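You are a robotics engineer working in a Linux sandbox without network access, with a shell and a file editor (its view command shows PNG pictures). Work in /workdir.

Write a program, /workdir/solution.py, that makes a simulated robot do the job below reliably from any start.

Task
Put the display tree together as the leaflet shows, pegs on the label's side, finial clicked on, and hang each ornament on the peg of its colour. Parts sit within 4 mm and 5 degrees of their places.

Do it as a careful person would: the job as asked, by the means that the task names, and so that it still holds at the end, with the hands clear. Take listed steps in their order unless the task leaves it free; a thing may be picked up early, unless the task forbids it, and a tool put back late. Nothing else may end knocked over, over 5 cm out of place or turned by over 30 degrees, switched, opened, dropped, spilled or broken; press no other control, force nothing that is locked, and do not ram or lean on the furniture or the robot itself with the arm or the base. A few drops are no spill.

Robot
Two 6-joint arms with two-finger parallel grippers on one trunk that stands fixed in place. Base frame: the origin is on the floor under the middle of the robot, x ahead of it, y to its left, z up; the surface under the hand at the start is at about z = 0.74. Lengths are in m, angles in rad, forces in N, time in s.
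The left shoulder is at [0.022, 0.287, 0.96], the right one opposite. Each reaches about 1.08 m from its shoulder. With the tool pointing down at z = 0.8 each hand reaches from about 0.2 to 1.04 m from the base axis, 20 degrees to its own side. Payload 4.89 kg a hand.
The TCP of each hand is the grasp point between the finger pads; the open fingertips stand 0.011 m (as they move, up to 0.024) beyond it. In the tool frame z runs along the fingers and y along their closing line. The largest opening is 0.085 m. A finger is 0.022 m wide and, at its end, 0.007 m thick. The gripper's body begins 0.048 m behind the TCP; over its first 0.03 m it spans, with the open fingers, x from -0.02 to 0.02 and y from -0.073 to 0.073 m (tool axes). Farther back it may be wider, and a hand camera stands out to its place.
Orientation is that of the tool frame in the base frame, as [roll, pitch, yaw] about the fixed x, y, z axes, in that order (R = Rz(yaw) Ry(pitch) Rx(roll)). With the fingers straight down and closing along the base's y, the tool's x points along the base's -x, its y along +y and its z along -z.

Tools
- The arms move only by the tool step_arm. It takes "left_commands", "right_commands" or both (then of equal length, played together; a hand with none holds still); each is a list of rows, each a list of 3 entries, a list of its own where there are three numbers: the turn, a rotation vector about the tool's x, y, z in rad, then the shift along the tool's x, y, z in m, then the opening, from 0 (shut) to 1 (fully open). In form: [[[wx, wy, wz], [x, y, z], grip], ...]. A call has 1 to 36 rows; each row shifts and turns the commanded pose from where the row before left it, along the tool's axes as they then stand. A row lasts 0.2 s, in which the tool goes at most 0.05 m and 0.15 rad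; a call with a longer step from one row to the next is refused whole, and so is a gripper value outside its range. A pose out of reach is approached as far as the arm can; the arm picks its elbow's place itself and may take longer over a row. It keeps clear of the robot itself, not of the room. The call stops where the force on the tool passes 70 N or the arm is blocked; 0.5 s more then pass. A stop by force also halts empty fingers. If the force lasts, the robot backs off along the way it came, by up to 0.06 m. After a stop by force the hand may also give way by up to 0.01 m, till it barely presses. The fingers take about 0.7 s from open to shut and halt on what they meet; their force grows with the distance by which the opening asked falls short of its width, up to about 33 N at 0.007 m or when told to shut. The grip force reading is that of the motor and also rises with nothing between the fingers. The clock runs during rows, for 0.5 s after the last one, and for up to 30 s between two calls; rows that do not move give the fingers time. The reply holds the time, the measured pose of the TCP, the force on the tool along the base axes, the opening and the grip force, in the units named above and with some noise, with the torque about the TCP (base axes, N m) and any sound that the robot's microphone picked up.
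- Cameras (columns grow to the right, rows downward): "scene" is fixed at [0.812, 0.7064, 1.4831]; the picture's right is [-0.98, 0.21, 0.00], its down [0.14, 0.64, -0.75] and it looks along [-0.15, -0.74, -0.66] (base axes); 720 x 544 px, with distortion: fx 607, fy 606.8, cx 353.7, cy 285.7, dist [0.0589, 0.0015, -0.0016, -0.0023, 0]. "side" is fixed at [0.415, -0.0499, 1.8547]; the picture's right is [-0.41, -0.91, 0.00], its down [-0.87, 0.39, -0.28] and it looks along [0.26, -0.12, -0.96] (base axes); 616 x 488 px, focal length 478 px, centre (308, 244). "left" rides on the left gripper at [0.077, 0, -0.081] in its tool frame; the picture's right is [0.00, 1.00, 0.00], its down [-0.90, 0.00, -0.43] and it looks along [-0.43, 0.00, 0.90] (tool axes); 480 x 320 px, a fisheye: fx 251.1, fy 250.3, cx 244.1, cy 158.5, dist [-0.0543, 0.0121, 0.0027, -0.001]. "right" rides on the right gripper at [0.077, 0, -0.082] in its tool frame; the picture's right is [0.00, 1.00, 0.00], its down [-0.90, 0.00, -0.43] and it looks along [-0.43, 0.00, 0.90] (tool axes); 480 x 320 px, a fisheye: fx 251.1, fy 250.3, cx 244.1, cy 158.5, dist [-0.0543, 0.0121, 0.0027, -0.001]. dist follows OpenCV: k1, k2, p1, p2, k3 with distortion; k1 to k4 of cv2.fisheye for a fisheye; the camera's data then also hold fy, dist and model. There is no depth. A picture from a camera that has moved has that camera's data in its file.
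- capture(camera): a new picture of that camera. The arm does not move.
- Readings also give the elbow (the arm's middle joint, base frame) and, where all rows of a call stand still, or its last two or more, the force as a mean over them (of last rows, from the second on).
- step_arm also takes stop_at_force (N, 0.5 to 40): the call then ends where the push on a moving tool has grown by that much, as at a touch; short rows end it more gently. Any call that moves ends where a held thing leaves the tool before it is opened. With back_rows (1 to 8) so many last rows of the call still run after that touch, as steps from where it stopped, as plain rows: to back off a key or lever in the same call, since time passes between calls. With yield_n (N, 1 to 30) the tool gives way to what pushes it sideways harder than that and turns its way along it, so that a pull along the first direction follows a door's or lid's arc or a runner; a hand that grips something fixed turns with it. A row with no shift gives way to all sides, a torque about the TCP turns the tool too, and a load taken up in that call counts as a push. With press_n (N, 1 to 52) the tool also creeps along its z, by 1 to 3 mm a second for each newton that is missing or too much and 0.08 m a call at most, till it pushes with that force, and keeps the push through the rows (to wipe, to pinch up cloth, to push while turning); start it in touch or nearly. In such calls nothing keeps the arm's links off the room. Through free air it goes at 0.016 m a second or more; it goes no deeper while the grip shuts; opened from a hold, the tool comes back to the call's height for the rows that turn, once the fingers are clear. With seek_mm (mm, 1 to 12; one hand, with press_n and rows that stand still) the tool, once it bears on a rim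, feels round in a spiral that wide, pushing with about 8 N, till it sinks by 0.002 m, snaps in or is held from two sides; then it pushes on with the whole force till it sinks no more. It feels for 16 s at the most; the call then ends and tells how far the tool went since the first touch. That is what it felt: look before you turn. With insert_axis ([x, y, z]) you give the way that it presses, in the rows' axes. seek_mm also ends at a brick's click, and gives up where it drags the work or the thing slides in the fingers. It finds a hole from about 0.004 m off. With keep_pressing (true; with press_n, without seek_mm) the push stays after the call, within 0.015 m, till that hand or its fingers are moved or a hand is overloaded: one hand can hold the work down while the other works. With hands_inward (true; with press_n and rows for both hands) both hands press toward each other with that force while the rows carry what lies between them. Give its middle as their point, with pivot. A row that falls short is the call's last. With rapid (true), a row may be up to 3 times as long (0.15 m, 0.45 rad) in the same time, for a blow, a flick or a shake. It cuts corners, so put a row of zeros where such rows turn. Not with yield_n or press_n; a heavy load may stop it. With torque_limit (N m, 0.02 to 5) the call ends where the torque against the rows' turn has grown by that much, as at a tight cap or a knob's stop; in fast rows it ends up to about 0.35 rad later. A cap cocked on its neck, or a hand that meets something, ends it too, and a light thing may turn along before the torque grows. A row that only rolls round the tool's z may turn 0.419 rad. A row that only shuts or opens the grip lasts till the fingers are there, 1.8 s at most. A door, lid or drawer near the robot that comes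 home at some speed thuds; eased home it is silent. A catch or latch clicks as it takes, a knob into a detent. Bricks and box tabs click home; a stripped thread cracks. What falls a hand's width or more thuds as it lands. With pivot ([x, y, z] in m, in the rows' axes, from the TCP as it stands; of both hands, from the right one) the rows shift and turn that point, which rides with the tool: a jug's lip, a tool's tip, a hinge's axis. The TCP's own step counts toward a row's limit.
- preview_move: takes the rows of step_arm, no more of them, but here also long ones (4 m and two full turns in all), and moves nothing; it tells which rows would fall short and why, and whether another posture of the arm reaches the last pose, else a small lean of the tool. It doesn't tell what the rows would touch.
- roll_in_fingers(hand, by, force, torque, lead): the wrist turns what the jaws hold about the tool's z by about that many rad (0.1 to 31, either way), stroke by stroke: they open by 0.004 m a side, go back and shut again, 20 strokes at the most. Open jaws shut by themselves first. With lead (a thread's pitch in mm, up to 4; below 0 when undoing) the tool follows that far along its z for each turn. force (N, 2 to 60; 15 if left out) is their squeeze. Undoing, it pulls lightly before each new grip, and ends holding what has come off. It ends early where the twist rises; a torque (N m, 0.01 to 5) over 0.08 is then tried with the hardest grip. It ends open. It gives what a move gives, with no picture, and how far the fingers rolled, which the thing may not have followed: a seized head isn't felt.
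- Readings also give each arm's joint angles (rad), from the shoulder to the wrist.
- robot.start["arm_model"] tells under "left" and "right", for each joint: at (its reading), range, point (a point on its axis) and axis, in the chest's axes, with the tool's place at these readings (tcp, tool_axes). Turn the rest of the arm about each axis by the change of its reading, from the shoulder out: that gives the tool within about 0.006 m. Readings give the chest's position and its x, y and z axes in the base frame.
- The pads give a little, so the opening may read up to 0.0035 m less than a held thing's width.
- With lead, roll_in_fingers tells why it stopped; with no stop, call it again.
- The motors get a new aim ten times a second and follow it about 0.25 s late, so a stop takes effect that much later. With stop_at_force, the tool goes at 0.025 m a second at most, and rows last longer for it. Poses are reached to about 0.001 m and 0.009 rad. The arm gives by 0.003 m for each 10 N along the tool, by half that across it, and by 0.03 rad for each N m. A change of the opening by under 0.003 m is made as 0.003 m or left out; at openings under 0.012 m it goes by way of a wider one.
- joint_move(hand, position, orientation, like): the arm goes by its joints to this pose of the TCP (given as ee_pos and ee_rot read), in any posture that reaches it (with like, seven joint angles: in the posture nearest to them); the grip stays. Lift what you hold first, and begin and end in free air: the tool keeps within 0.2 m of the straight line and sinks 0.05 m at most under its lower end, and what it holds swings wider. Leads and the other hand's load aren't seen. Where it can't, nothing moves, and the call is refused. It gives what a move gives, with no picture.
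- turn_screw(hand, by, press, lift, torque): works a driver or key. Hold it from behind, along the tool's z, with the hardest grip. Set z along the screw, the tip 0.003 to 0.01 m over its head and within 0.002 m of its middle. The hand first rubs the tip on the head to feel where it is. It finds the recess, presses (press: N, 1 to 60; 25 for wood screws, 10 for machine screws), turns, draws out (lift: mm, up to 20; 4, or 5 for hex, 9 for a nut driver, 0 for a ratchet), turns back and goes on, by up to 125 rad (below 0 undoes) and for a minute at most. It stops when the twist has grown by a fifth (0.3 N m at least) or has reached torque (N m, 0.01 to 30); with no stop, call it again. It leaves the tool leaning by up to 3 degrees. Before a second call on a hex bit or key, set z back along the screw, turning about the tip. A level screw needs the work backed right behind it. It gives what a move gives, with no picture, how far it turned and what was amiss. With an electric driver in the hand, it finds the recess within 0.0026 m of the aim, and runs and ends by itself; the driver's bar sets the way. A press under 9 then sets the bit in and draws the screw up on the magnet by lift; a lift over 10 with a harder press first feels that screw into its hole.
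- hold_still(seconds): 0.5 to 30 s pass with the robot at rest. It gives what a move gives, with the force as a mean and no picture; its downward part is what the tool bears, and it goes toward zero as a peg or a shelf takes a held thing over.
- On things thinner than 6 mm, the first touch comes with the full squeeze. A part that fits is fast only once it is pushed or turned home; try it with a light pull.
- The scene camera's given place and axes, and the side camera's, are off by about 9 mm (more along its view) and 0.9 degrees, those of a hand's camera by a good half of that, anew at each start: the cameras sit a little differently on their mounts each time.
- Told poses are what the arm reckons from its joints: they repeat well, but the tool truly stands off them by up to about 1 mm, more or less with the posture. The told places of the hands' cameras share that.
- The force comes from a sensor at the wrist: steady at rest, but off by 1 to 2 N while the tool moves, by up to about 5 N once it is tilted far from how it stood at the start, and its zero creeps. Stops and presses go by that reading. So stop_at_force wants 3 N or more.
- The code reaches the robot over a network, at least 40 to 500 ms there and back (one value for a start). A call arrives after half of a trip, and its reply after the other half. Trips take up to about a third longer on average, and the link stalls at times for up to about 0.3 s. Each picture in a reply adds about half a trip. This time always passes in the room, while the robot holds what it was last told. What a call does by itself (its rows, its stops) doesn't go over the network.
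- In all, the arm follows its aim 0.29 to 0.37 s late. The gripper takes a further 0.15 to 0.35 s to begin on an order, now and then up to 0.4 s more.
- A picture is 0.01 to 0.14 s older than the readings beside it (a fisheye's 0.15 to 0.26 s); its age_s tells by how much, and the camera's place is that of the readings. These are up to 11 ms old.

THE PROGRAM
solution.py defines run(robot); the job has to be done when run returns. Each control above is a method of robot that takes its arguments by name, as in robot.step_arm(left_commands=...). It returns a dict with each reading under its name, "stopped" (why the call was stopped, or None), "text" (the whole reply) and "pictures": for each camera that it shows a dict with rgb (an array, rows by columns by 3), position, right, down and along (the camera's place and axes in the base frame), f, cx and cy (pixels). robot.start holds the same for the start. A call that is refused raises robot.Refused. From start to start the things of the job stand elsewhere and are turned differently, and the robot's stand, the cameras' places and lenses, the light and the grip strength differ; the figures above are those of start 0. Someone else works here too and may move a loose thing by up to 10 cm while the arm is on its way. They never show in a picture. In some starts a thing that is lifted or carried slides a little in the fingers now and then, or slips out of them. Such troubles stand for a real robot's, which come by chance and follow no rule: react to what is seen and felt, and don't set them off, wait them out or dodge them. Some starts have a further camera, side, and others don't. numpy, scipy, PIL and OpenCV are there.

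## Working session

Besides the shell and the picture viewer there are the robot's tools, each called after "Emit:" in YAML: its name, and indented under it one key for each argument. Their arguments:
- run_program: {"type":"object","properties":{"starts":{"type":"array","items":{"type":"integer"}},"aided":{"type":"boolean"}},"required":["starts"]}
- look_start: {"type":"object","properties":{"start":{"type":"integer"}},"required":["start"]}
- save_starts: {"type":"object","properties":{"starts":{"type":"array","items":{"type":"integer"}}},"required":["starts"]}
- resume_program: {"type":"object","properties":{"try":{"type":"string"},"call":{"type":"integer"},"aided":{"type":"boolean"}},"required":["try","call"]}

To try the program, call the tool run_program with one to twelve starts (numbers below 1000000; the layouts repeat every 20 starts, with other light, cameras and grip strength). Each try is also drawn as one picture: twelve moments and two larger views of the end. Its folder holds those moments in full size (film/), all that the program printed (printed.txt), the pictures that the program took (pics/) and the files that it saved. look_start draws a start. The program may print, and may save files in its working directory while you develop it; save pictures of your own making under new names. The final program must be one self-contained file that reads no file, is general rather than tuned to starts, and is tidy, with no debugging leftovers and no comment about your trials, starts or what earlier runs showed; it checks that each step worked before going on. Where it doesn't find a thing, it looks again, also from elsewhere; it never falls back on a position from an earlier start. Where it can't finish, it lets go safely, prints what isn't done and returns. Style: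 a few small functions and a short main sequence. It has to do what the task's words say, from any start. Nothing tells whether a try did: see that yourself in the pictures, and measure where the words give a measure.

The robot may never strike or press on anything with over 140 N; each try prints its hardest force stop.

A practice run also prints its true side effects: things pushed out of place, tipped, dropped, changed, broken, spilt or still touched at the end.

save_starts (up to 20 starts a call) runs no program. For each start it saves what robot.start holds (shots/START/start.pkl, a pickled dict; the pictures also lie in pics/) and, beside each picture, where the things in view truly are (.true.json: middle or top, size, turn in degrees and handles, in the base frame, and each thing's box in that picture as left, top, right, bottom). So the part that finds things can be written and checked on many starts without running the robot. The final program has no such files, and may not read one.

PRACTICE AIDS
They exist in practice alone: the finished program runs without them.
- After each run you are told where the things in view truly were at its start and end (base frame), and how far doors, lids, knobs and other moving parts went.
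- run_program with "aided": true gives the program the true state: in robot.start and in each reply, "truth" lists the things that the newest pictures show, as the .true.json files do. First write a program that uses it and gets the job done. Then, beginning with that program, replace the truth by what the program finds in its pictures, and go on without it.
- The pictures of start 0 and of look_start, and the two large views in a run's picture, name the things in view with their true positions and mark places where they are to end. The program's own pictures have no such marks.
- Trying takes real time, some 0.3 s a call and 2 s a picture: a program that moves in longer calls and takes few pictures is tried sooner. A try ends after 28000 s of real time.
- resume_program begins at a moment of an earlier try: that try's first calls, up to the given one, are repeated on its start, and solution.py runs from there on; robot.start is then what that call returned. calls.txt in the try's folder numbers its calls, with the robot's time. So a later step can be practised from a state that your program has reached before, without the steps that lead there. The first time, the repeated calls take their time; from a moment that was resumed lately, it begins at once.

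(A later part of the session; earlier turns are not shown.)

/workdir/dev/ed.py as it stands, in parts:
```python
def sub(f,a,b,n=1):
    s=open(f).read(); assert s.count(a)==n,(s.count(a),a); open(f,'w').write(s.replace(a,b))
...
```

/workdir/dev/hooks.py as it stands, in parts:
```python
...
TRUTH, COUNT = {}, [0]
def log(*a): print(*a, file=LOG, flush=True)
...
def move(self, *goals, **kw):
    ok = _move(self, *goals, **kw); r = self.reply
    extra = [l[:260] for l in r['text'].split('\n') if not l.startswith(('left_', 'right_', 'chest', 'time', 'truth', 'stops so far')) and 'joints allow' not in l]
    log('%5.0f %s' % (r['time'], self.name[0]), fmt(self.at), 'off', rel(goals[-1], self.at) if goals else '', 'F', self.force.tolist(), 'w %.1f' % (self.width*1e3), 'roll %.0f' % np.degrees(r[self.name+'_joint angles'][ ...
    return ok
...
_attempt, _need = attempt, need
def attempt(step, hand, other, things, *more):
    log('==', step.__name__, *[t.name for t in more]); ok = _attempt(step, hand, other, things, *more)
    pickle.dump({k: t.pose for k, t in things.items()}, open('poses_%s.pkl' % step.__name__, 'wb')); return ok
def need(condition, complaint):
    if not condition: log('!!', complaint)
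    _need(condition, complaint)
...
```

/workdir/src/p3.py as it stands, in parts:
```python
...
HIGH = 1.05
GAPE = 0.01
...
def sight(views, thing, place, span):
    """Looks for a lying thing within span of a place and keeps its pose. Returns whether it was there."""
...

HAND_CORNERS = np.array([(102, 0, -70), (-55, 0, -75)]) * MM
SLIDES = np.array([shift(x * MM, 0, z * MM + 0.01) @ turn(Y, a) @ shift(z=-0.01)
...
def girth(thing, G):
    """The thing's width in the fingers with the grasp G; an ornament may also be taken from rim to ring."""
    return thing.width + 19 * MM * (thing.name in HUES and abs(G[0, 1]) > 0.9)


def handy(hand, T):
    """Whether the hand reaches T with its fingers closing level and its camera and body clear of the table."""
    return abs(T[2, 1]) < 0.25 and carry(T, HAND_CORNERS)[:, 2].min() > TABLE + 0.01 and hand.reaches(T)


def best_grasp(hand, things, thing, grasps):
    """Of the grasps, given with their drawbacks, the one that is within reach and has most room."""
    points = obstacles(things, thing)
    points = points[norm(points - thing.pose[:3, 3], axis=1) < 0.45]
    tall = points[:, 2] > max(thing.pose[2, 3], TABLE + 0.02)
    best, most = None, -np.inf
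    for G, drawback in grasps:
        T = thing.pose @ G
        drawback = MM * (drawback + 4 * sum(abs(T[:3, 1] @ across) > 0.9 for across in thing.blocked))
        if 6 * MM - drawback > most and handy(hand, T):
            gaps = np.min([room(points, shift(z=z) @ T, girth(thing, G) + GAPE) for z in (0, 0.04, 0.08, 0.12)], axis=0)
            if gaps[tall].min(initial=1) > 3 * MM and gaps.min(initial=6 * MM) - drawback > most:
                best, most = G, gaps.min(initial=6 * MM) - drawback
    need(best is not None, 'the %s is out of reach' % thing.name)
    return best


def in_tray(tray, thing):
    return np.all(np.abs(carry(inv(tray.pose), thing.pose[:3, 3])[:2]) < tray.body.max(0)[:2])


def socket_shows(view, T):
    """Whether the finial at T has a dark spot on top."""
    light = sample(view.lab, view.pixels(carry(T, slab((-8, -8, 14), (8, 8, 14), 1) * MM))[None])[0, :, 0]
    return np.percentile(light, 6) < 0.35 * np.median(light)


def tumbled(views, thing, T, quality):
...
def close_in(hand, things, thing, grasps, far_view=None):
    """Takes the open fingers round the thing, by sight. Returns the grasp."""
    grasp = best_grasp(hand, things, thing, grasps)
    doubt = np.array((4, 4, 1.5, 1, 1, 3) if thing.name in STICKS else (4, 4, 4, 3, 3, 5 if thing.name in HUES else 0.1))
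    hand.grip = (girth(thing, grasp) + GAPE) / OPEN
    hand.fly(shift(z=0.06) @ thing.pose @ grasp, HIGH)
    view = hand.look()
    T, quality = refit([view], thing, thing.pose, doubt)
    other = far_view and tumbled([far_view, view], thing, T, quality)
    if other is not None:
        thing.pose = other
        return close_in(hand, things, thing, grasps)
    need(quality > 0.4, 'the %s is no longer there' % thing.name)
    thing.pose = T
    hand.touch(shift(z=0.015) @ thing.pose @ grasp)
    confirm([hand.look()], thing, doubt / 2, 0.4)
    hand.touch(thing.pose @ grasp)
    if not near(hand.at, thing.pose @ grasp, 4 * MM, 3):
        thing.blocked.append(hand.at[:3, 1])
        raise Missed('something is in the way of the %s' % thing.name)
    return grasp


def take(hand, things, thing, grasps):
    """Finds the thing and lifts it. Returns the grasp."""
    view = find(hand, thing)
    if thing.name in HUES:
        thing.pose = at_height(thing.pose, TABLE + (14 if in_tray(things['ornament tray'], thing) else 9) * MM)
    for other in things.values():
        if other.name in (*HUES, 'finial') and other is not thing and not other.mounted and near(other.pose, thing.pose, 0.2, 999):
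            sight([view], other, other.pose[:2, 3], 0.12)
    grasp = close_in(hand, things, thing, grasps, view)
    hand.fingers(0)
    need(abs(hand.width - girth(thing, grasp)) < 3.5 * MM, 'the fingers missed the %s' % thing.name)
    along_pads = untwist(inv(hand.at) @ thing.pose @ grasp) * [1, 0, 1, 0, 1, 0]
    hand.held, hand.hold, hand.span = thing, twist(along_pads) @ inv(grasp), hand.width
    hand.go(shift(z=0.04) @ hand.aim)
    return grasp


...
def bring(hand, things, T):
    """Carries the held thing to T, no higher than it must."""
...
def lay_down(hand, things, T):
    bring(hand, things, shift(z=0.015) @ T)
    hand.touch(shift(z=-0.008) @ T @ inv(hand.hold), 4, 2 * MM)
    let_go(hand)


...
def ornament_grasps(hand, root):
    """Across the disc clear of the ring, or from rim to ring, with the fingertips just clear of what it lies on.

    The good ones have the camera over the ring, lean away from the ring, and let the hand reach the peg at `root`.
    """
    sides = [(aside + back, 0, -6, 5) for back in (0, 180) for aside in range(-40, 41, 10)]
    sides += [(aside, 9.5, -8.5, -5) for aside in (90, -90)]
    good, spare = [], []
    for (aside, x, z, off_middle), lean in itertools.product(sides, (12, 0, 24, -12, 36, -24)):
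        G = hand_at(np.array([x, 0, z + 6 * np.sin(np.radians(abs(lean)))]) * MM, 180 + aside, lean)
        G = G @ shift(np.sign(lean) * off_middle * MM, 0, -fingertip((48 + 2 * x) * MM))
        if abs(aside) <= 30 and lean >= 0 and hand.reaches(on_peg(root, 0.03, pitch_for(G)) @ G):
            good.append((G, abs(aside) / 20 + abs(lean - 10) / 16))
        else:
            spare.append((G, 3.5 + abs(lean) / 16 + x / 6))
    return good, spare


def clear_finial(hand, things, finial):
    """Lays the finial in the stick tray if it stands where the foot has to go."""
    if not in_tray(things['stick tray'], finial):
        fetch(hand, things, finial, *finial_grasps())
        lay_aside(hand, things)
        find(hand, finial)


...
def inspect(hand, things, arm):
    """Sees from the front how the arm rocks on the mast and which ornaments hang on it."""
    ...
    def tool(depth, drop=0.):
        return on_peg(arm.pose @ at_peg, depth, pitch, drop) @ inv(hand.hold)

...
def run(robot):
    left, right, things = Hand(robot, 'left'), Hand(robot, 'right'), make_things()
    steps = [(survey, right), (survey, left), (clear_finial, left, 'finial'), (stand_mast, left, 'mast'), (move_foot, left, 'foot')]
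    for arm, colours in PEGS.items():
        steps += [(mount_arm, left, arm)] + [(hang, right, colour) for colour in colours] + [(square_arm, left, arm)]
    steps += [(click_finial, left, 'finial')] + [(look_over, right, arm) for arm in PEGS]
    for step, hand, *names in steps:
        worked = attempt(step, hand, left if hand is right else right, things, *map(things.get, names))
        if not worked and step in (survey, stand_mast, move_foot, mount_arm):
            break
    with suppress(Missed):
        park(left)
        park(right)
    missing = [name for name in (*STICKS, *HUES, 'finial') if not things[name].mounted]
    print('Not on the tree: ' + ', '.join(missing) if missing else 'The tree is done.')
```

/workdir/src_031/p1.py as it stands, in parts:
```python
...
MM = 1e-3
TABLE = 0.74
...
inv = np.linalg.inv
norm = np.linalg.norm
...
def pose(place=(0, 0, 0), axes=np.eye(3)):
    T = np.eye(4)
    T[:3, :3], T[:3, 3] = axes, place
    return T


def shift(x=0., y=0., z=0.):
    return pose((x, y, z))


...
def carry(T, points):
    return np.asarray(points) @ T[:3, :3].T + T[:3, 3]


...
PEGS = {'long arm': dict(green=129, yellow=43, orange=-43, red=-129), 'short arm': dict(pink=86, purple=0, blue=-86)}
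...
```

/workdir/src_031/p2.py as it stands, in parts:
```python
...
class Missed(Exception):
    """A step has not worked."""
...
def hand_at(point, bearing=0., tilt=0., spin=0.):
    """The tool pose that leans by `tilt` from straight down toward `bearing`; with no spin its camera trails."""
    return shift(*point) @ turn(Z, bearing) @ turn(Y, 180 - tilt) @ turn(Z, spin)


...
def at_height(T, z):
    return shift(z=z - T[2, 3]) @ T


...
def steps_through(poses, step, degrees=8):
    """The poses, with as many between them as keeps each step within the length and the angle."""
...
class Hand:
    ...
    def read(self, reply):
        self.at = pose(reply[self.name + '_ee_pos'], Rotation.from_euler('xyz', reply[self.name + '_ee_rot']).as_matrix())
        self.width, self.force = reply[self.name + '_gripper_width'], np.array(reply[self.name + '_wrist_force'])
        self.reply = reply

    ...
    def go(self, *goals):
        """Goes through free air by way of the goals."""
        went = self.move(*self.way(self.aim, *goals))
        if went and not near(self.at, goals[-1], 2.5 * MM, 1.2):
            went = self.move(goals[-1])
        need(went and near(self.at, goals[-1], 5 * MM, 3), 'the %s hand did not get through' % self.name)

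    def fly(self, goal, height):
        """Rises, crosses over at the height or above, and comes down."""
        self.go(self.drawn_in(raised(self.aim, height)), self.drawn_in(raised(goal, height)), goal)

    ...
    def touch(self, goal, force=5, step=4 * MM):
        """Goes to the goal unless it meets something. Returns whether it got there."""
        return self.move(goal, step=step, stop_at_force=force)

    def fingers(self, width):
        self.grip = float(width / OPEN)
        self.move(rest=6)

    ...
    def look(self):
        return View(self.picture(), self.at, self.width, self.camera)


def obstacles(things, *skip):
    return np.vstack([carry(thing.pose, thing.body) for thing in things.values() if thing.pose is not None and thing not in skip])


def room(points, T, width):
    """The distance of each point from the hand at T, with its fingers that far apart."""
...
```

View /workdir/view/a.png

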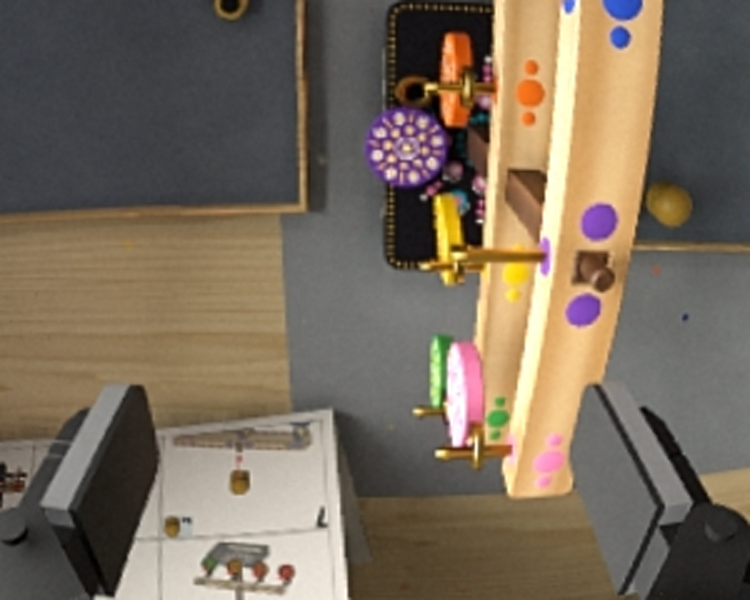

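```bash
cd /workdir; cat > /tmp/e.py <<'E'
exec(open('dev/ed.py').read())
s=open(p3).read()
a,b=s.index('def best_grasp('),s.index('def socket_shows(')
s=s[:a]+'''def best_grasp(hand, things, thing, grasps):
    """Of the grasps, given with their drawbacks, the one that is within reach and has most room.

    Returns it with the shift by which the hand comes and goes: straight up, or else out from under the tree.
    """
    points = obstacles(things, thing)
    points = points[norm(points - thing.pose[:3, 3], axis=1) < 0.45]
    tall = points[:, 2] > max(thing.pose[2, 3], TABLE + 0.02)
    for out in (shift(z=0.06), pose(0.04 * Z - 0.06 * things['foot'].pose[:3, 1])):
        best, most, way = None, -np.inf, steps_through([np.eye(4), HOVER, out, shift(z=0.06) @ out], 0.05)
        for G, drawback in grasps:
            T = thing.pose @ G
            drawback = MM * (drawback + 4 * sum(abs(T[:3, 1] @ across) > 0.9 for across in thing.blocked))
            if 6 * MM - drawback > most and handy(hand, T):
                gaps = np.min([room(points, off @ T, girth(thing, G) + GAPE) for off in way], axis=0)
                if gaps[tall].min(initial=1) > 3 * MM and gaps.min(initial=6 * MM) - drawback > most:
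                    best, most = G, gaps.min(initial=6 * MM) - drawback
        if best is not None:
            return best, out
    raise Missed('the %s is out of reach' % thing.name)


def lies_on(support, thing):
    return np.all(np.abs(carry(inv(support.pose), thing.pose[:3, 3])[:2]) < support.body.max(0)[:2])


'''+s[b:]
open(p3,'w').write(s)
sub(p3,'''HAND_CORNERS =''','''HOVER = shift(z=0.015)
HAND_CORNERS =''')
sub(p3,'''by sight. Returns the grasp."""
    grasp = best_grasp(''','''by sight. Returns the grasp and the way out."""
    grasp, out = best_grasp(''')
sub(p3,"hand.fly(shift(z=0.06) @ thing.pose @ grasp, HIGH)","hand.fly(out @ thing.pose @ grasp, HIGH)")
sub(p3,"hand.touch(shift(z=0.015) @ thing.pose @ grasp)","hand.touch(HOVER @ thing.pose @ grasp)")
sub(p3,'''        raise Missed('something is in the way of the %s' % thing.name)
    return grasp
''','''        raise Missed('something is in the way of the %s' % thing.name)
    return grasp, out
''')
sub(p3,'''        thing.pose = at_height(thing.pose, TABLE + (14 if in_tray(things['ornament tray'], thing) else 9) * MM)
''','''        floor = 5 * lies_on(things['ornament tray'], thing) + 30 * lies_on(things['foot'], thing)
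        thing.pose = at_height(thing.pose, TABLE + (floor + 9) * MM)
''')
sub(p3,"    grasp = close_in(hand, things, thing, grasps, view)","    grasp, out = close_in(hand, things, thing, grasps, view)")
sub(p3,"    hand.go(shift(z=0.04) @ hand.aim)\n    return grasp","    hand.go(HOVER @ hand.aim, out @ hand.aim)\n    return grasp")
sub(p3,"bring(hand, things, shift(z=0.015) @ T)","bring(hand, things, HOVER @ T)")
sub(p3,"if not in_tray(things['stick tray'], finial)","if not lies_on(things['stick tray'], finial)")
sub(p3,"(12, 0, 24, -12, 36, -24)):","(12, 0, 24, -12, 36, -24, 48)):")
sub(p3,"if abs(aside) <= 30 and lean >= 0 and","if abs(aside) <= 30 and 0 <= lean <= 36 and")
sub(p3,'''def attempt(''','''def plumb_mast(hand, things, arm):
    """Eases the mast upright with the side of the shut fingers if the ornaments have drawn it over within its play."""
    def lean():
        return -carry(inv(things['foot'].pose), arm.pose[:3, 3])[1]

    if lean() > 3 * MM:
        beside = things['foot'].pose @ hand_at((0, -0.036, 0.225), 90)
        hand.grip = 0.
        hand.fly(beside, HIGH)
        hand.touch(beside @ shift(-0.012), 3, 1 * MM)
        hand.move(beside, step=1 * MM)
        inspect(hand, things, arm)
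    need(lean() < 4 * MM, 'the mast leans')


def attempt(''')
sub(p3,"[(look_over, right, arm) for arm in PEGS]","[(look_over, right, arm) for arm in PEGS] + [(plumb_mast, right, 'short arm')]")
E
python3 /tmp/e.py; cat > dev/neardrop.py <<'E'


_thread, DROPPED = thread, set()
def thread(hand, arm, tool, at_peg):
    rng = np.random.default_rng(int(hand.robot.start['pictures']['left']['rgb'].sum()) + len(DROPPED))
    if hand.held.name in DROPPED: return _thread(hand, arm, tool, at_peg)
    DROPPED.add(hand.held.name); name = hand.held.name
    hand.move(tool(rng.uniform(0.036, 0.09)))
    hand.fingers(hand.width + .012); hand.move(rest=5); hand.held.pose, hand.held = at_height(hand.at @ hand.hold, TABLE + .012), None
    t = {k['name']: k for k in hand.robot.capture(camera='scene').get('truth', [])}; hand.look(); t.update(TRUTH)
    o, f = t.get(name + ' ornament'), t.get('tree foot')
    print('DROP', name, o and f and np.round((np.array(o['centre']) - [*f['centre'][:2], .74]) * 1e3).astype(int), o and (o['yaw'], o['tilt'])); log('!! DROP', name)
    raise Missed('dropped')
E
cat > dev/lean.py <<'E'


_look_over = look_over
def look_over(hand, things, arm):
    if arm.name == 'short arm':
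        beside = things['foot'].pose @ hand_at((0, 0.036, 0.225), 90)
        hand.grip = 0.; hand.fly(beside, HIGH); hand.touch(beside @ shift(0.016), 3, 1 * MM); hand.move(beside, step=1 * MM)
    _look_over(hand, things, arm)
    if arm.name == 'short arm': print('leaning', np.round((np.array(TRUTH['short peg arm']['centre']) - TRUTH['tree foot']['centre']) * 1e3), np.round(carry(inv(things['foot'].pose), arm.pose[:3, 3]) * 1e3, 1))
E
grep -n "in_tray" src/*.py; ./build.sh src/p1.py src/p2.py src/p3.py dev/hooks.py dev/neardrop.py dev/lean.py
```

```text
1340 solution.py
```

Emit:
run_program:
  starts: [108,111,114]
  aided: true

```text
start 108: the program ran to its end; ended at 959 s after 432 calls; force stops 0; side effects: none; picture: runs/033_start108/film.png
truly, at the start (base frame, m): tree foot middle [0.784, -0.123, 0.755], turned 2.0 degrees; stepped mast middle [0.669, 0.167, 0.755], turned -90.0 degrees; red ornament middle [0.56, -0.43, 0.749], turned -96.0 degrees; orange ornament middle [0.641, -0.468, 0.749], turned 91.0 degrees; yellow ornament middle [0.568, -0.35, 0.749], turned -92.0 degrees; green ornament middle [0.668, -0.321, 0.749], turned -98.0 degrees; long peg arm middle [0.585, 0.139, 0.753], turned -90.0 degrees; blue ornament middle [0.576, -0.271, 0.749], turned -97.0 degrees; purple ornament middle [0.552, -0.509, 0.749], turned -92.0 degrees; pink ornament middle [0.744, -0.471, 0.748], turned 114.0 degrees; short peg arm middle [0.511, 0.139, 0.753], turned -90.0 degrees; gold finial middle [0.668, 0.009, 0.761], turned 90.0 degrees; stick tray middle [0.588, 0.139, 0.744], turned -90.0 degrees; ornament tray middle [0.616, -0.396, 0.744], turned -96.0 degrees
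truly, at the end (base frame, m): tree foot middle [0.777, -0.011, 0.802], turned 10.0 degrees; stepped mast middle [0.762, 0.09, 0.773], turned -171.0 degrees; red ornament middle [0.615, -0.392, 0.749], turned 30.0 degrees; orange ornament middle [0.828, 0.036, 0.744], turned 161.0 degrees; yellow ornament middle [0.83, -0.161, 0.744], turned 2.0 degrees; green ornament middle [0.914, -0.139, 0.744], turned 1.0 degrees; long peg arm middle [0.756, 0.129, 0.778], turned 10.0 degrees; blue ornament middle [0.576, -0.271, 0.749], turned -97.0 degrees; purple ornament middle [0.552, -0.509, 0.749], turned -92.0 degrees; pink ornament middle [0.744, -0.471, 0.748], turned 114.0 degrees; short peg arm middle [0.51, 0.141, 0.753], turned -90.0 degrees; gold finial middle [0.668, 0.012, 0.761], turned 90.0 degrees; fabric paint caddy middle [0.525, 0.47, 0.753], turned -90.0 degrees; yellow fabric paint middle [0.61, 0.4, 0.779], turned -60.0 degrees; pink fabric paint middle [0.61, 0.465, 0.779], turned -75.0 degrees; orange fabric paint middle [0.61, 0.53, 0.779], turned -90.0 degrees
DROP green [130 -16   4] (1.0, 0)
Trying again: dropped
Trying again: the green is out of reach
Trying again: the green is out of reach
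Trying again: the green is out of reach
Trying again: the green is out of reach
Trying again: the green is out of reach
DROP yellow [ 47 -62  32] (2.0, 64)
Trying again: dropped
Trying again: the yellow is no longer there
Trying again: the yellow is no longer there
Trying again: the yellow is out of reach
Trying again: the yellow is out of reach
Trying again: the yellow is out of reach
DROP orange [51 71  4] (162.0, 180)
Trying again: dropped
Trying again: the right hand did not get through
Trying again: the right hand did not get through
Trying again: the right hand did not get through
Trying again: the right hand did not get through
Trying again: the orange is not to be seen
Trying again: the red is no longer there
Trying again: the red is out of reach
Trying again: the red is out of reach
Trying again: the red is out of reach
Trying again: the red is out of reach
Trying again: the red is out of reach
Trying again: the foot is no longer there
Trying again: the foot is no longer there
Trying again: the foot is no longer there
Trying again: the foot is no longer there
Trying again: the foot is no longer there
Trying again: the foot is no longer there
Not on the tree: short arm, green, yellow, orange, red, pink, purple, blue, finial

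start 111: the program ran to its end; ended at 2097 s after 889 calls; force stops 0; side effects: none; picture: runs/033_start111/film.png
truly, at the start (base frame, m): tree foot middle [0.788, -0.038, 0.755], turned 3.0 degrees; stepped mast middle [0.732, 0.238, 0.755], turned -89.0 degrees; red ornament middle [0.624, -0.389, 0.749], turned -75.0 degrees; orange ornament middle [0.703, -0.313, 0.749], turned -167.0 degrees; yellow ornament middle [0.603, -0.311, 0.749], turned -71.0 degrees; green ornament middle [0.721, -0.208, 0.75], turned -58.0 degrees; long peg arm middle [0.649, 0.209, 0.753], turned -89.0 degrees; blue ornament middle [0.583, -0.234, 0.749], turned -76.0 degrees; purple ornament middle [0.644, -0.465, 0.749], turned -71.0 degrees; pink ornament middle [0.739, -0.449, 0.749], turned -62.0 degrees; short peg arm middle [0.575, 0.207, 0.753], turned -89.0 degrees; gold finial middle [0.723, 0.066, 0.761], turned -17.0 degrees; stick tray middle [0.652, 0.209, 0.744], turned -89.0 degrees; ornament tray middle [0.664, -0.336, 0.744], turned -75.0 degrees; yellow fabric paint middle [0.66, 0.45, 0.779], turned -60.0 degrees
truly, at the end (base frame, m): tree foot middle [0.744, -0.038, 0.755], turned 3.0 degrees; stepped mast middle [0.755, -0.144, 0.774], turned -30.0 degrees; red ornament middle [0.615, -0.016, 0.744], turned 5.0 degrees; orange ornament middle [0.803, -0.15, 0.778], turned 149.0 degrees; yellow ornament middle [0.73, -0.109, 0.789], turned -33.0 degrees; green ornament middle [0.664, -0.079, 0.802], turned 123.0 degrees; long peg arm middle [0.754, -0.149, 0.789], turned 150.0 degrees; blue ornament middle [0.669, -0.414, 0.749], turned 91.0 degrees; purple ornament middle [0.67, -0.316, 0.749], turned 92.0 degrees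; pink ornament middle [0.639, -0.174, 0.771], turned -31.0 degrees; short peg arm middle [0.703, -0.234, 0.778], turned 152.0 degrees; gold finial middle [0.724, 0.069, 0.761], turned -17.0 degrees; fabric paint caddy middle [0.575, 0.52, 0.753], turned -90.0 degrees
DROP green [130 -35   4] (9.0, 0)
Trying again: dropped
Trying again: the right hand did not get through
DROP yellow [ 47 -39  34] (-5.0, 0)
Trying again: dropped
Trying again: the fingers missed the yellow
DROP orange [-38 -42  34] (1.0, 0)
Trying again: dropped
DROP red [-129   22    4] (5.0, 0)
Trying again: dropped
Trying again: the red is out of reach
Trying again: the red is out of reach
Trying again: the red is out of reach
Trying again: the red is out of reach
Trying again: the red is out of reach
DROP pink [128 -39   4] (-121.0, 180)
Trying again: dropped
DROP purple [  5 -43  34] (-14.0, 0)
Trying again: dropped
Trying again: the purple is no longer there
Trying again: the short arm is no longer there
Trying again: the short arm is no longer there
Trying again: the short arm is no longer there
Trying again: the short arm is no longer there
DROP blue [-140  -59    4] (118.0, 0)
Trying again: dropped
Trying again: the right hand did not get through
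Trying again: the short arm is no longer there
Trying again: the short arm is no longer there
Trying again: the short arm is no longer there
Trying again: the short arm is no longer there
Trying again: the short arm is no longer there
Trying again: the short arm is no longer there
Trying again: the short arm is no longer there
Trying again: the short arm is no longer there
Trying again: the short arm is no longer there
Trying again: the short arm is no longer there
Trying again: the long arm is no longer there
Trying again: the long arm is no longer there
Trying again: the long arm is no longer there
Trying again: the long arm is no longer there
Trying again: the long arm is no longer there
Trying again: the long arm is no longer there
Trying again: the short arm is no longer there
Trying again: the short arm is no longer there
Trying again: the short arm is no longer there
Trying again: the short arm is no longer there
Trying again: the short arm is no longer there
Trying again: the short arm is no longer there
Not on the tree: red, purple, blue, finial

start 114: the program ran to its end; ended at 1218 s after 537 calls; force stops 0; side effects: none; picture: runs/033_start114/film.png
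truly, at the start (base frame, m): tree foot middle [0.735, -0.054, 0.755], turned 178.0 degrees; stepped mast middle [0.7, 0.254, 0.755], turned -90.0 degrees; red ornament middle [0.563, -0.365, 0.749], turned -90.0 degrees; orange ornament middle [0.667, -0.459, 0.75], turned -151.0 degrees; yellow ornament middle [0.563, -0.284, 0.749], turned -86.0 degrees; green ornament middle [0.688, -0.198, 0.75], turned -79.0 degrees; long peg arm middle [0.616, 0.225, 0.753], turned -90.0 degrees; blue ornament middle [0.563, -0.205, 0.749], turned -91.0 degrees; purple ornament middle [0.563, -0.444, 0.749], turned -86.0 degrees; pink ornament middle [0.758, -0.31, 0.744], turned 1.0 degrees; short peg arm middle [0.542, 0.225, 0.753], turned -90.0 degrees; gold finial middle [0.772, 0.067, 0.756], turned 133.0 degrees; ornament tray middle [0.615, -0.325, 0.744], turned -90.0 degrees; stick tray middle [0.62, 0.225, 0.744], turned -90.0 degrees; yellow fabric paint middle [0.61, 0.45, 0.779], turned -60.0 degrees
truly, at the end (base frame, m): tree foot middle [0.671, -0.019, 0.76], turned 2.0 degrees; stepped mast middle [0.671, -0.01, 0.864], turned -88.0 degrees; red ornament middle [0.616, -0.31, 0.749], turned 88.0 degrees; orange ornament middle [0.714, 0.067, 0.762], turned 174.0 degrees; yellow ornament middle [0.717, -0.074, 0.746], turned 4.0 degrees; green ornament middle [0.779, -0.019, 0.744], turned 25.0 degrees; long peg arm middle [0.671, -0.025, 0.866], turned 2.0 degrees; blue ornament middle [0.563, -0.205, 0.749], turned -91.0 degrees; purple ornament middle [0.563, -0.444, 0.749], turned -86.0 degrees; pink ornament middle [0.758, -0.31, 0.744], turned 1.0 degrees; short peg arm middle [0.671, -0.035, 0.868], turned 0.0 degrees; gold finial middle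 [0.69, 0.104, 0.761], turned 135.0 degrees; fabric paint caddy middle [0.525, 0.52, 0.753], turned -90.0 degrees; yellow fabric paint middle [0.61, 0.45, 0.779], turned -60.0 degrees; pink fabric paint middle [0.61, 0.515, 0.779], turned -75.0 degrees
Trying again: the finial is no longer there
DROP green [105   7   4] (25.0, 0)
Trying again: dropped
Trying again: the green is out of reach
Trying again: the green is not to be seen
Trying again: the green is not to be seen
Trying again: the green is not to be seen
Trying again: the green is not to be seen
DROP yellow [ 44 -65  31] (1.0, 58)
Trying again: dropped
Trying again: the yellow is out of reach
Trying again: the yellow is out of reach
Trying again: the yellow is out of reach
Trying again: the yellow is out of reach
Trying again: the yellow is out of reach
Trying again: the right hand did not get through
Trying again: the orange is no longer there
Trying again: the orange is no longer there
Trying again: the orange is no longer there
Trying again: the orange is no longer there
Trying again: the orange is no longer there
DROP red [-126  -37    4] (3.0, 0)
Trying again: dropped
Trying again: the long arm is no longer there
Trying again: the long arm is no longer there
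Trying again: the long arm is no longer there
Trying again: the long arm is no longer there
Trying again: the long arm is no longer there
Trying again: the short arm is no longer there
Trying again: the short arm is no longer there
Trying again: the short arm is no longer there
Trying again: the short arm is no longer there
Trying again: the short arm is no longer there
Trying again: the short arm is no longer there
Not on the tree: green, yellow, orange, red, pink, purple, blue, finial
```

```bash
cd /workdir; c() { cut -c1-175 | sed 's/stopped in row \([0-9]*\) ([a-z ]*): \(.\{25\}\).*/STOP\1 \2/' | grep -v "spot v"; }; echo "--108 orange"; awk '/DROP orange/{f=1} f' runs/033_start108/log.txt | c | head -16; echo "--111 green"; awk '/DROP green/{f=1} f' runs/033_start111/log.txt | c | head -19;  echo "--111 purple"; awk '/DROP purple/{f=1} f' runs/033_start111/log.txt | c | head -22; echo "--114 orange"; awk '/== hang orange/{f=1} f' runs/033_start114/log.txt | c | head -16
```

```text
--108 orange
!! DROP orange
  442 r [815.3 -2.9 849.4|-110.3 -45.2 -151.0] off  F [2.9, -1.6, 1.0] w 59.7 roll -41
  444 r [815.3 -2.9 849.4|-110.3 -45.2 -151.0] off  F [2.7, -1.6, 1.1] w 59.7 roll -41
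  445 r [810.9 3.1 854.4|-110.3 -45.0 -150.8] off (-20.5 12.7 40.0|0.1 -0.2 0.1) F [2.8, -0.6, 0.8] w 59.7 roll -41 right hand out of reach, approached as far as the arm can: 
  451 r [787.4 -18.1 1050.3|-179.7 4.9 -179.9] off (-0.9 -0.5 -0.2|0.1 0.1 -0.3) F [0.3, 0.3, 0.1] w 85.3 roll 20
      fit v51 orange [827.9 16.6 751.9|71.7 0.0 0.0] moved (-0.3 -1.5 -0.1|0.0 0.0 1.7) q 0.69 TRUE [0.83, 0.025, 0.744] yaw 162.0 tilt 180 z [0.74, 0.749]
      fit v51 green [913.5 -145.9 751.6|89.8 -0.0 0.0] moved (0.0 0.6 -0.4|0.0 -0.0 -0.2) q 0.83 TRUE [0.914, -0.139, 0.744] yaw 1.0 tilt 0 z [0.74, 0.749]
      fit v51 yellow [831.2 -168.2 751.4|91.9 -0.1 0.0] moved (0.3 -1.9 -0.6|0.0 -0.1 1.9) q 0.86 TRUE [0.83, -0.161, 0.744] yaw 2.0 tilt 0 z [0.74, 0.749]
  460 r [830.2 15.6 835.4|31.7 -0.4 178.5] off (1.4 2.0 -11.0|-1.5 0.4 -0.0) F [-1.1, -2.3, 19.2] w 67.9 roll 169
  462 r [829.2 17.6 834.1|31.7 -0.8 179.0] off (1.6 -0.2 -9.7|-1.0 0.8 -0.0) F [-0.6, -0.9, 33.2] w 71.9 roll 169
!! the right hand did not get through
  463 r [829.2 17.7 834.1|31.6 -0.8 179.0] off  F [-0.4, -0.8, 33.2] w 71.9 roll 169
  465 r [828.7 17.9 835.3|31.7 -0.3 178.7] off  F [-1.6, 0.4, 37.1] w 73.7 roll 170
  466 r [827.8 16.4 874.6|32.0 0.5 -178.6] off (-1.7 0.5 19.5|2.4 -1.3 -0.3) F [-1.5, 0.3, 1.5] w 73.1 roll 169
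  475 r [793.4 16.1 1049.9|180.0 4.8 -180.0] off (-0.5 -0.5 0.1|0.0 0.2 0.0) F [0.5, 0.1, 0.2] w 85.3 roll 22
      fit v52 orange [827.4 17.5 751.5|70.8 0.0 0.0] moved (-1.7 -0.1 -0.5|0.0 0.0 0.8) q 0.82 TRUE [0.83, 0.025, 0.744] yaw 162.0 tilt 180 z [0.74, 0.749]
--111 green
!! DROP green
  259 r [882.2 -152.0 844.8|66.1 -66.9 -155.0] off  F [-1.6, -0.2, 0.9] w 59.5 roll 75
  261 r [882.2 -152.0 844.8|66.1 -66.9 -155.0] off  F [-1.6, -0.2, 0.6] w 59.5 roll 75
  262 r [884.0 -180.0 885.4|66.1 -66.8 -154.9] off (1.1 0.8 -1.5|-0.4 0.3 -0.0) F [-1.7, -1.0, 0.5] w 59.5 roll 71
  269 r [847.2 -138.0 1051.9|179.9 5.1 -180.0] off (-1.2 -1.1 -1.8|0.0 -0.1 0.1) F [-0.3, 0.0, 0.2] w 85.1 roll 11
      fit v29 green [874.6 -84.0 751.5|97.2 -0.0 -0.0] moved (0.7 1.5 -0.5|-0.0 -0.0 -2.8) q 0.80 TRUE [0.875, -0.073, 0.744] yaw 9.0 tilt 0 z [0.74, 0.749]
  279 r [881.6 -101.1 822.4|-72.8 36.0 -179.6] off (0.5 -1.6 -2.3|0.4 0.0 -0.0) F [-1.2, -0.2, 0.1] w 58.4 roll -107
  280 r [879.5 -100.1 821.2|-73.3 35.9 179.6] off (-0.0 0.1 -0.4|-0.1 0.1 0.4) F [-1.3, -0.6, 0.7] w 58.4 roll -107
      fit v30 green [876.9 -81.3 748.0|98.9 -0.8 -0.3] moved (2.4 -2.6 -1.0|-0.2 -0.8 1.8) q 0.74 TRUE [0.875, -0.073, 0.744] yaw 9.0 tilt 0 z [0.74, 0.749]
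  284 r [882.6 -96.9 775.3|-70.7 36.6 -179.6] off (-0.5 -0.4 -0.3|-0.2 0.2 -0.1) F [-0.8, -0.7, 0.8] w 58.4 roll -109
      fit v31 green [876.2 -79.5 748.4|99.8 -0.3 -0.1] moved (1.9 0.4 0.3|0.2 0.5 0.8) q 0.74 TRUE [0.875, -0.073, 0.744] yaw 9.0 tilt 0 z [0.74, 0.749]
  286 r [882.2 -95.3 762.4|-70.4 36.4 -179.9] off (-1.2 -0.3 -1.9|0.1 -0.1 0.2) F [-1.7, -1.1, 5.0] w 58.4 roll -110
  289 r [882.6 -96.3 764.5|-70.1 36.6 -179.7] off  F [-0.6, -2.1, 7.4] w 47.2 roll -110
  291 r [881.9 -95.5 819.8|-70.1 36.6 -179.8] off (2.0 0.4 4.4|-0.1 0.0 0.0) F [-1.3, -1.1, 0.0] w 47.2 roll -110
  292 r [882.9 -96.0 825.0|-70.1 36.6 -179.8] off (-0.4 -0.4 -0.3|-0.1 -0.0 0.0) F [-1.5, -0.9, 0.3] w 47.2 roll -110
  306 r [755.3 -383.7 786.8|10.0 36.5 179.9] off (-0.5 0.8 -1.6|-0.1 -0.2 -0.0) F [1.0, -1.8, -1.7] w 33.9 roll 168 STOP30 the held thing left the t
!! the right hand did not get through
  307 r [755.1 -383.4 787.3|10.0 36.5 179.9] off  F [1.0, -1.2, -1.2] w 0.0 roll 168
  310 r [755.1 -383.4 787.3|10.0 36.5 179.9] off  F [1.1, -1.7, -1.0] w 45.1 roll 168
--111 purple
!! DROP purple
 1037 r [751.8 -147.6 942.2|122.5 -55.7 147.3] off  F [-2.1, 0.6, 0.7] w 60.5 roll 68
 1039 r [751.8 -147.6 942.2|122.5 -55.7 147.3] off  F [-2.0, 0.3, 0.2] w 60.5 roll 68
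 1040 r [749.8 -174.0 986.4|122.5 -55.7 147.3] off (-0.4 0.7 -0.1|-0.3 0.0 0.1) F [-2.7, -0.1, 0.6] w 60.5 roll 63
 1045 r [756.8 -131.8 1049.6|180.0 0.0 179.8] off (-1.2 0.0 0.4|-0.2 -0.0 0.0) F [-1.2, -0.4, 0.0] w 85.1 roll 12
      fit v106 purple [754.3 -89.3 752.1|79.7 -0.0 0.0] moved (0.2 -1.2 0.1|0.0 -0.0 -0.3) q 0.56 TRUE [0.749, -0.081, 0.774] yaw -14.0 tilt 0 z [0.77, 0.779]
 1053 r [754.9 -102.4 853.0|-90.5 23.8 179.9] off (-0.2 -0.6 0.0|-0.0 0.2 0.2) F [-1.7, 0.0, 0.5] w 58.4 roll -82
      fit v107 purple [748.0 -90.2 778.8|76.6 0.6 0.2] moved (-2.0 6.1 -0.2|0.3 0.6 -3.2) q 0.70 TRUE [0.749, -0.081, 0.774] yaw -14.0 tilt 0 z [0.77, 0.779]
 1057 r [747.7 -103.5 807.7|-93.5 23.4 179.5] off (0.3 -0.4 0.1|-0.2 0.1 -0.1) F [-1.7, 0.2, 0.9] w 58.4 roll -79
      fit v108 purple [747.8 -89.1 778.3|75.9 0.1 -0.3] moved (0.9 0.4 -0.5|-0.5 -0.5 -0.7) q 0.72 TRUE [0.749, -0.081, 0.774] yaw -14.0 tilt 0 z [0.77, 0.779]
 1060 r [747.0 -102.5 791.8|-93.8 23.7 -179.7] off (0.3 -0.2 0.4|-0.1 0.2 -0.2) F [-1.7, 0.0, 0.5] w 58.4 roll -78
 1062 r [746.7 -103.1 793.4|-94.3 23.7 -179.9] off  F [-2.3, 0.0, 3.1] w 48.0 roll -78
 1064 r [746.7 -102.6 851.9|-94.2 23.7 -179.9] off (0.4 0.1 0.3|-0.0 0.2 0.2) F [-1.7, 0.0, -0.1] w 48.0 roll -78
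 1077 r [697.0 -386.6 785.0|10.3 24.2 -179.9] off (0.1 -0.1 -1.1|-0.0 -0.4 -0.3) F [1.7, -0.6, 2.4] w 48.0 roll 165
 1080 r [696.8 -386.9 769.4|10.3 24.3 -179.9] off (-3.2 0.2 -7.7|-0.0 -0.5 -0.3) F [0.0, -0.6, 0.5] w 48.0 roll 165 STOP10 the force on the tool cha
 1082 r [696.7 -386.9 769.5|10.1 23.8 179.7] off  F [-0.2, -0.5, -0.7] w 64.3 roll 165
 1084 r [720.0 -382.7 824.6|9.7 24.0 -180.0] off (-1.2 -0.1 -0.0|0.2 0.3 0.6) F [-0.5, -1.2, -1.2] w 64.3 roll 166
 1093 r [683.4 -389.1 1049.4|179.9 -0.3 180.0] off (-0.5 0.3 0.6|-0.0 0.3 0.1) F [-0.6, 0.1, -0.1] w 85.1 roll -10
      fit v109 purple [685.2 -390.2 752.5|179.5 0.0 0.0] moved (0.2 0.8 0.5|0.0 0.0 -0.5) q 0.88 TRUE [0.675, -0.389, 0.749] yaw 90.0 tilt 0 z [0.745, 0.754]
      fit v109 blue [573.6 -235.7 752.4|19.9 0.0 0.0] moved (0.2 0.5 0.4|0.0 0.0 -0.1) q 0.55 TRUE [0.583, -0.234, 0.749] yaw -76.0 tilt 0 z [0.745, 0.754]
 1097 r [675.4 -389.1 828.9|179.4 11.8 179.8] off (0.5 1.0 0.1|-0.2 0.2 0.1) F [-1.2, 0.5, 0.2] w 58.4 roll -10
      fit v110 purple [686.0 -389.3 753.4|-180.0 -0.2 -0.5] moved (-0.8 -0.9 -0.6|-0.5 -0.2 0.5) q 0.84 TRUE [0.675, -0.389, 0.749] yaw 90.0 tilt 0 z [0.745, 0.754]
--114 orange
== hang orange
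  603 r [666.1 -380.4 1047.9|-179.9 0.0 179.8] off (1.0 -1.0 2.1|-0.2 0.0 -0.1) F [0.4, 0.0, -0.4] w 85.2 roll -9
  604 r [666.9 -379.1 1049.8|179.6 0.1 -179.7] off (0.2 0.3 0.2|0.3 -0.1 0.4) F [0.4, -0.1, 0.3] w 85.2 roll -8
      fit v73 orange [665.7 -450.5 752.7|-60.1 -0.1 0.0] moved (-0.7 1.6 0.7|0.0 -0.1 -0.1) q 0.92 TRUE [0.667, -0.459, 0.75] yaw -151.0 tilt 1 z [0.745, 0.756]
      fit v73 red [556.4 -364.6 752.4|1.0 0.0 0.0] moved (-0.0 -0.1 0.4|0.0 0.0 1.0) q 0.96 TRUE [0.563, -0.365, 0.749] yaw -90.0 tilt 0 z [0.745, 0.754]
      fit v73 pink [759.4 -319.5 752.3|91.2 -0.0 -0.0] moved (1.0 0.4 0.3|-0.0 -0.0 1.2) q 0.83 TRUE [0.758, -0.31, 0.744] yaw 1.0 tilt 0 z [0.74, 0.749]
      fit v73 purple [556.4 -444.3 752.7|3.1 0.0 -0.0] moved (-0.6 -1.6 0.7|-0.0 0.0 3.1) q 0.95 TRUE [0.563, -0.444, 0.749] yaw -86.0 tilt 0 z [0.745, 0.754]
  611 r [667.8 -438.4 828.0|-100.1 -24.1 179.8] off (1.0 0.0 0.4|-0.3 0.1 0.0) F [2.9, -2.2, -0.4] w 58.5 roll -84
      fit v74 orange [662.6 -449.5 753.5|-60.4 -1.2 -0.1] moved (-2.4 -2.2 -0.5|-0.1 -1.1 -0.4) q 0.85 TRUE [0.667, -0.459, 0.75] yaw -151.0 tilt 1 z [0.745, 0.756]
  614 r [664.8 -437.2 783.0|-101.0 -24.9 -179.4] off (1.2 -0.1 -0.2|-0.2 -0.1 0.2) F [2.5, -1.7, 0.0] w 58.5 roll -83
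      fit v75 orange [662.4 -449.4 753.3|-60.7 -1.6 -0.1] moved (-0.2 -0.2 -0.2|0.1 -0.5 -0.2) q 0.85 TRUE [0.667, -0.459, 0.75] yaw -151.0 tilt 1 z [0.745, 0.756]
  617 r [664.4 -436.6 767.6|-101.0 -25.4 -179.3] off (0.9 0.1 -0.3|-0.3 0.1 -0.1) F [3.1, -2.0, 1.2] w 58.5 roll -83
  619 r [664.8 -436.5 769.4|-101.0 -25.5 -179.3] off  F [2.1, -0.4, 5.0] w 48.0 roll -83
  620 r [664.1 -436.7 827.0|-101.1 -25.6 -179.2] off (-0.7 0.7 2.3|0.0 0.1 0.1) F [3.1, -1.4, -0.2] w 48.0 roll -83
  622 r [665.1 -436.7 828.8|-101.1 -25.6 -179.2] off (-0.1 -0.3 0.6|0.0 0.1 0.1) F [3.0, -1.7, -0.6] w 48.0 roll -83
  628 r [643.7 -294.1 785.3|140.2 -24.1 179.8] off (-0.3 0.8 -0.0|-0.1 -0.1 -0.2) F [-1.5, 0.6, -0.2] w 48.0 roll 31
```

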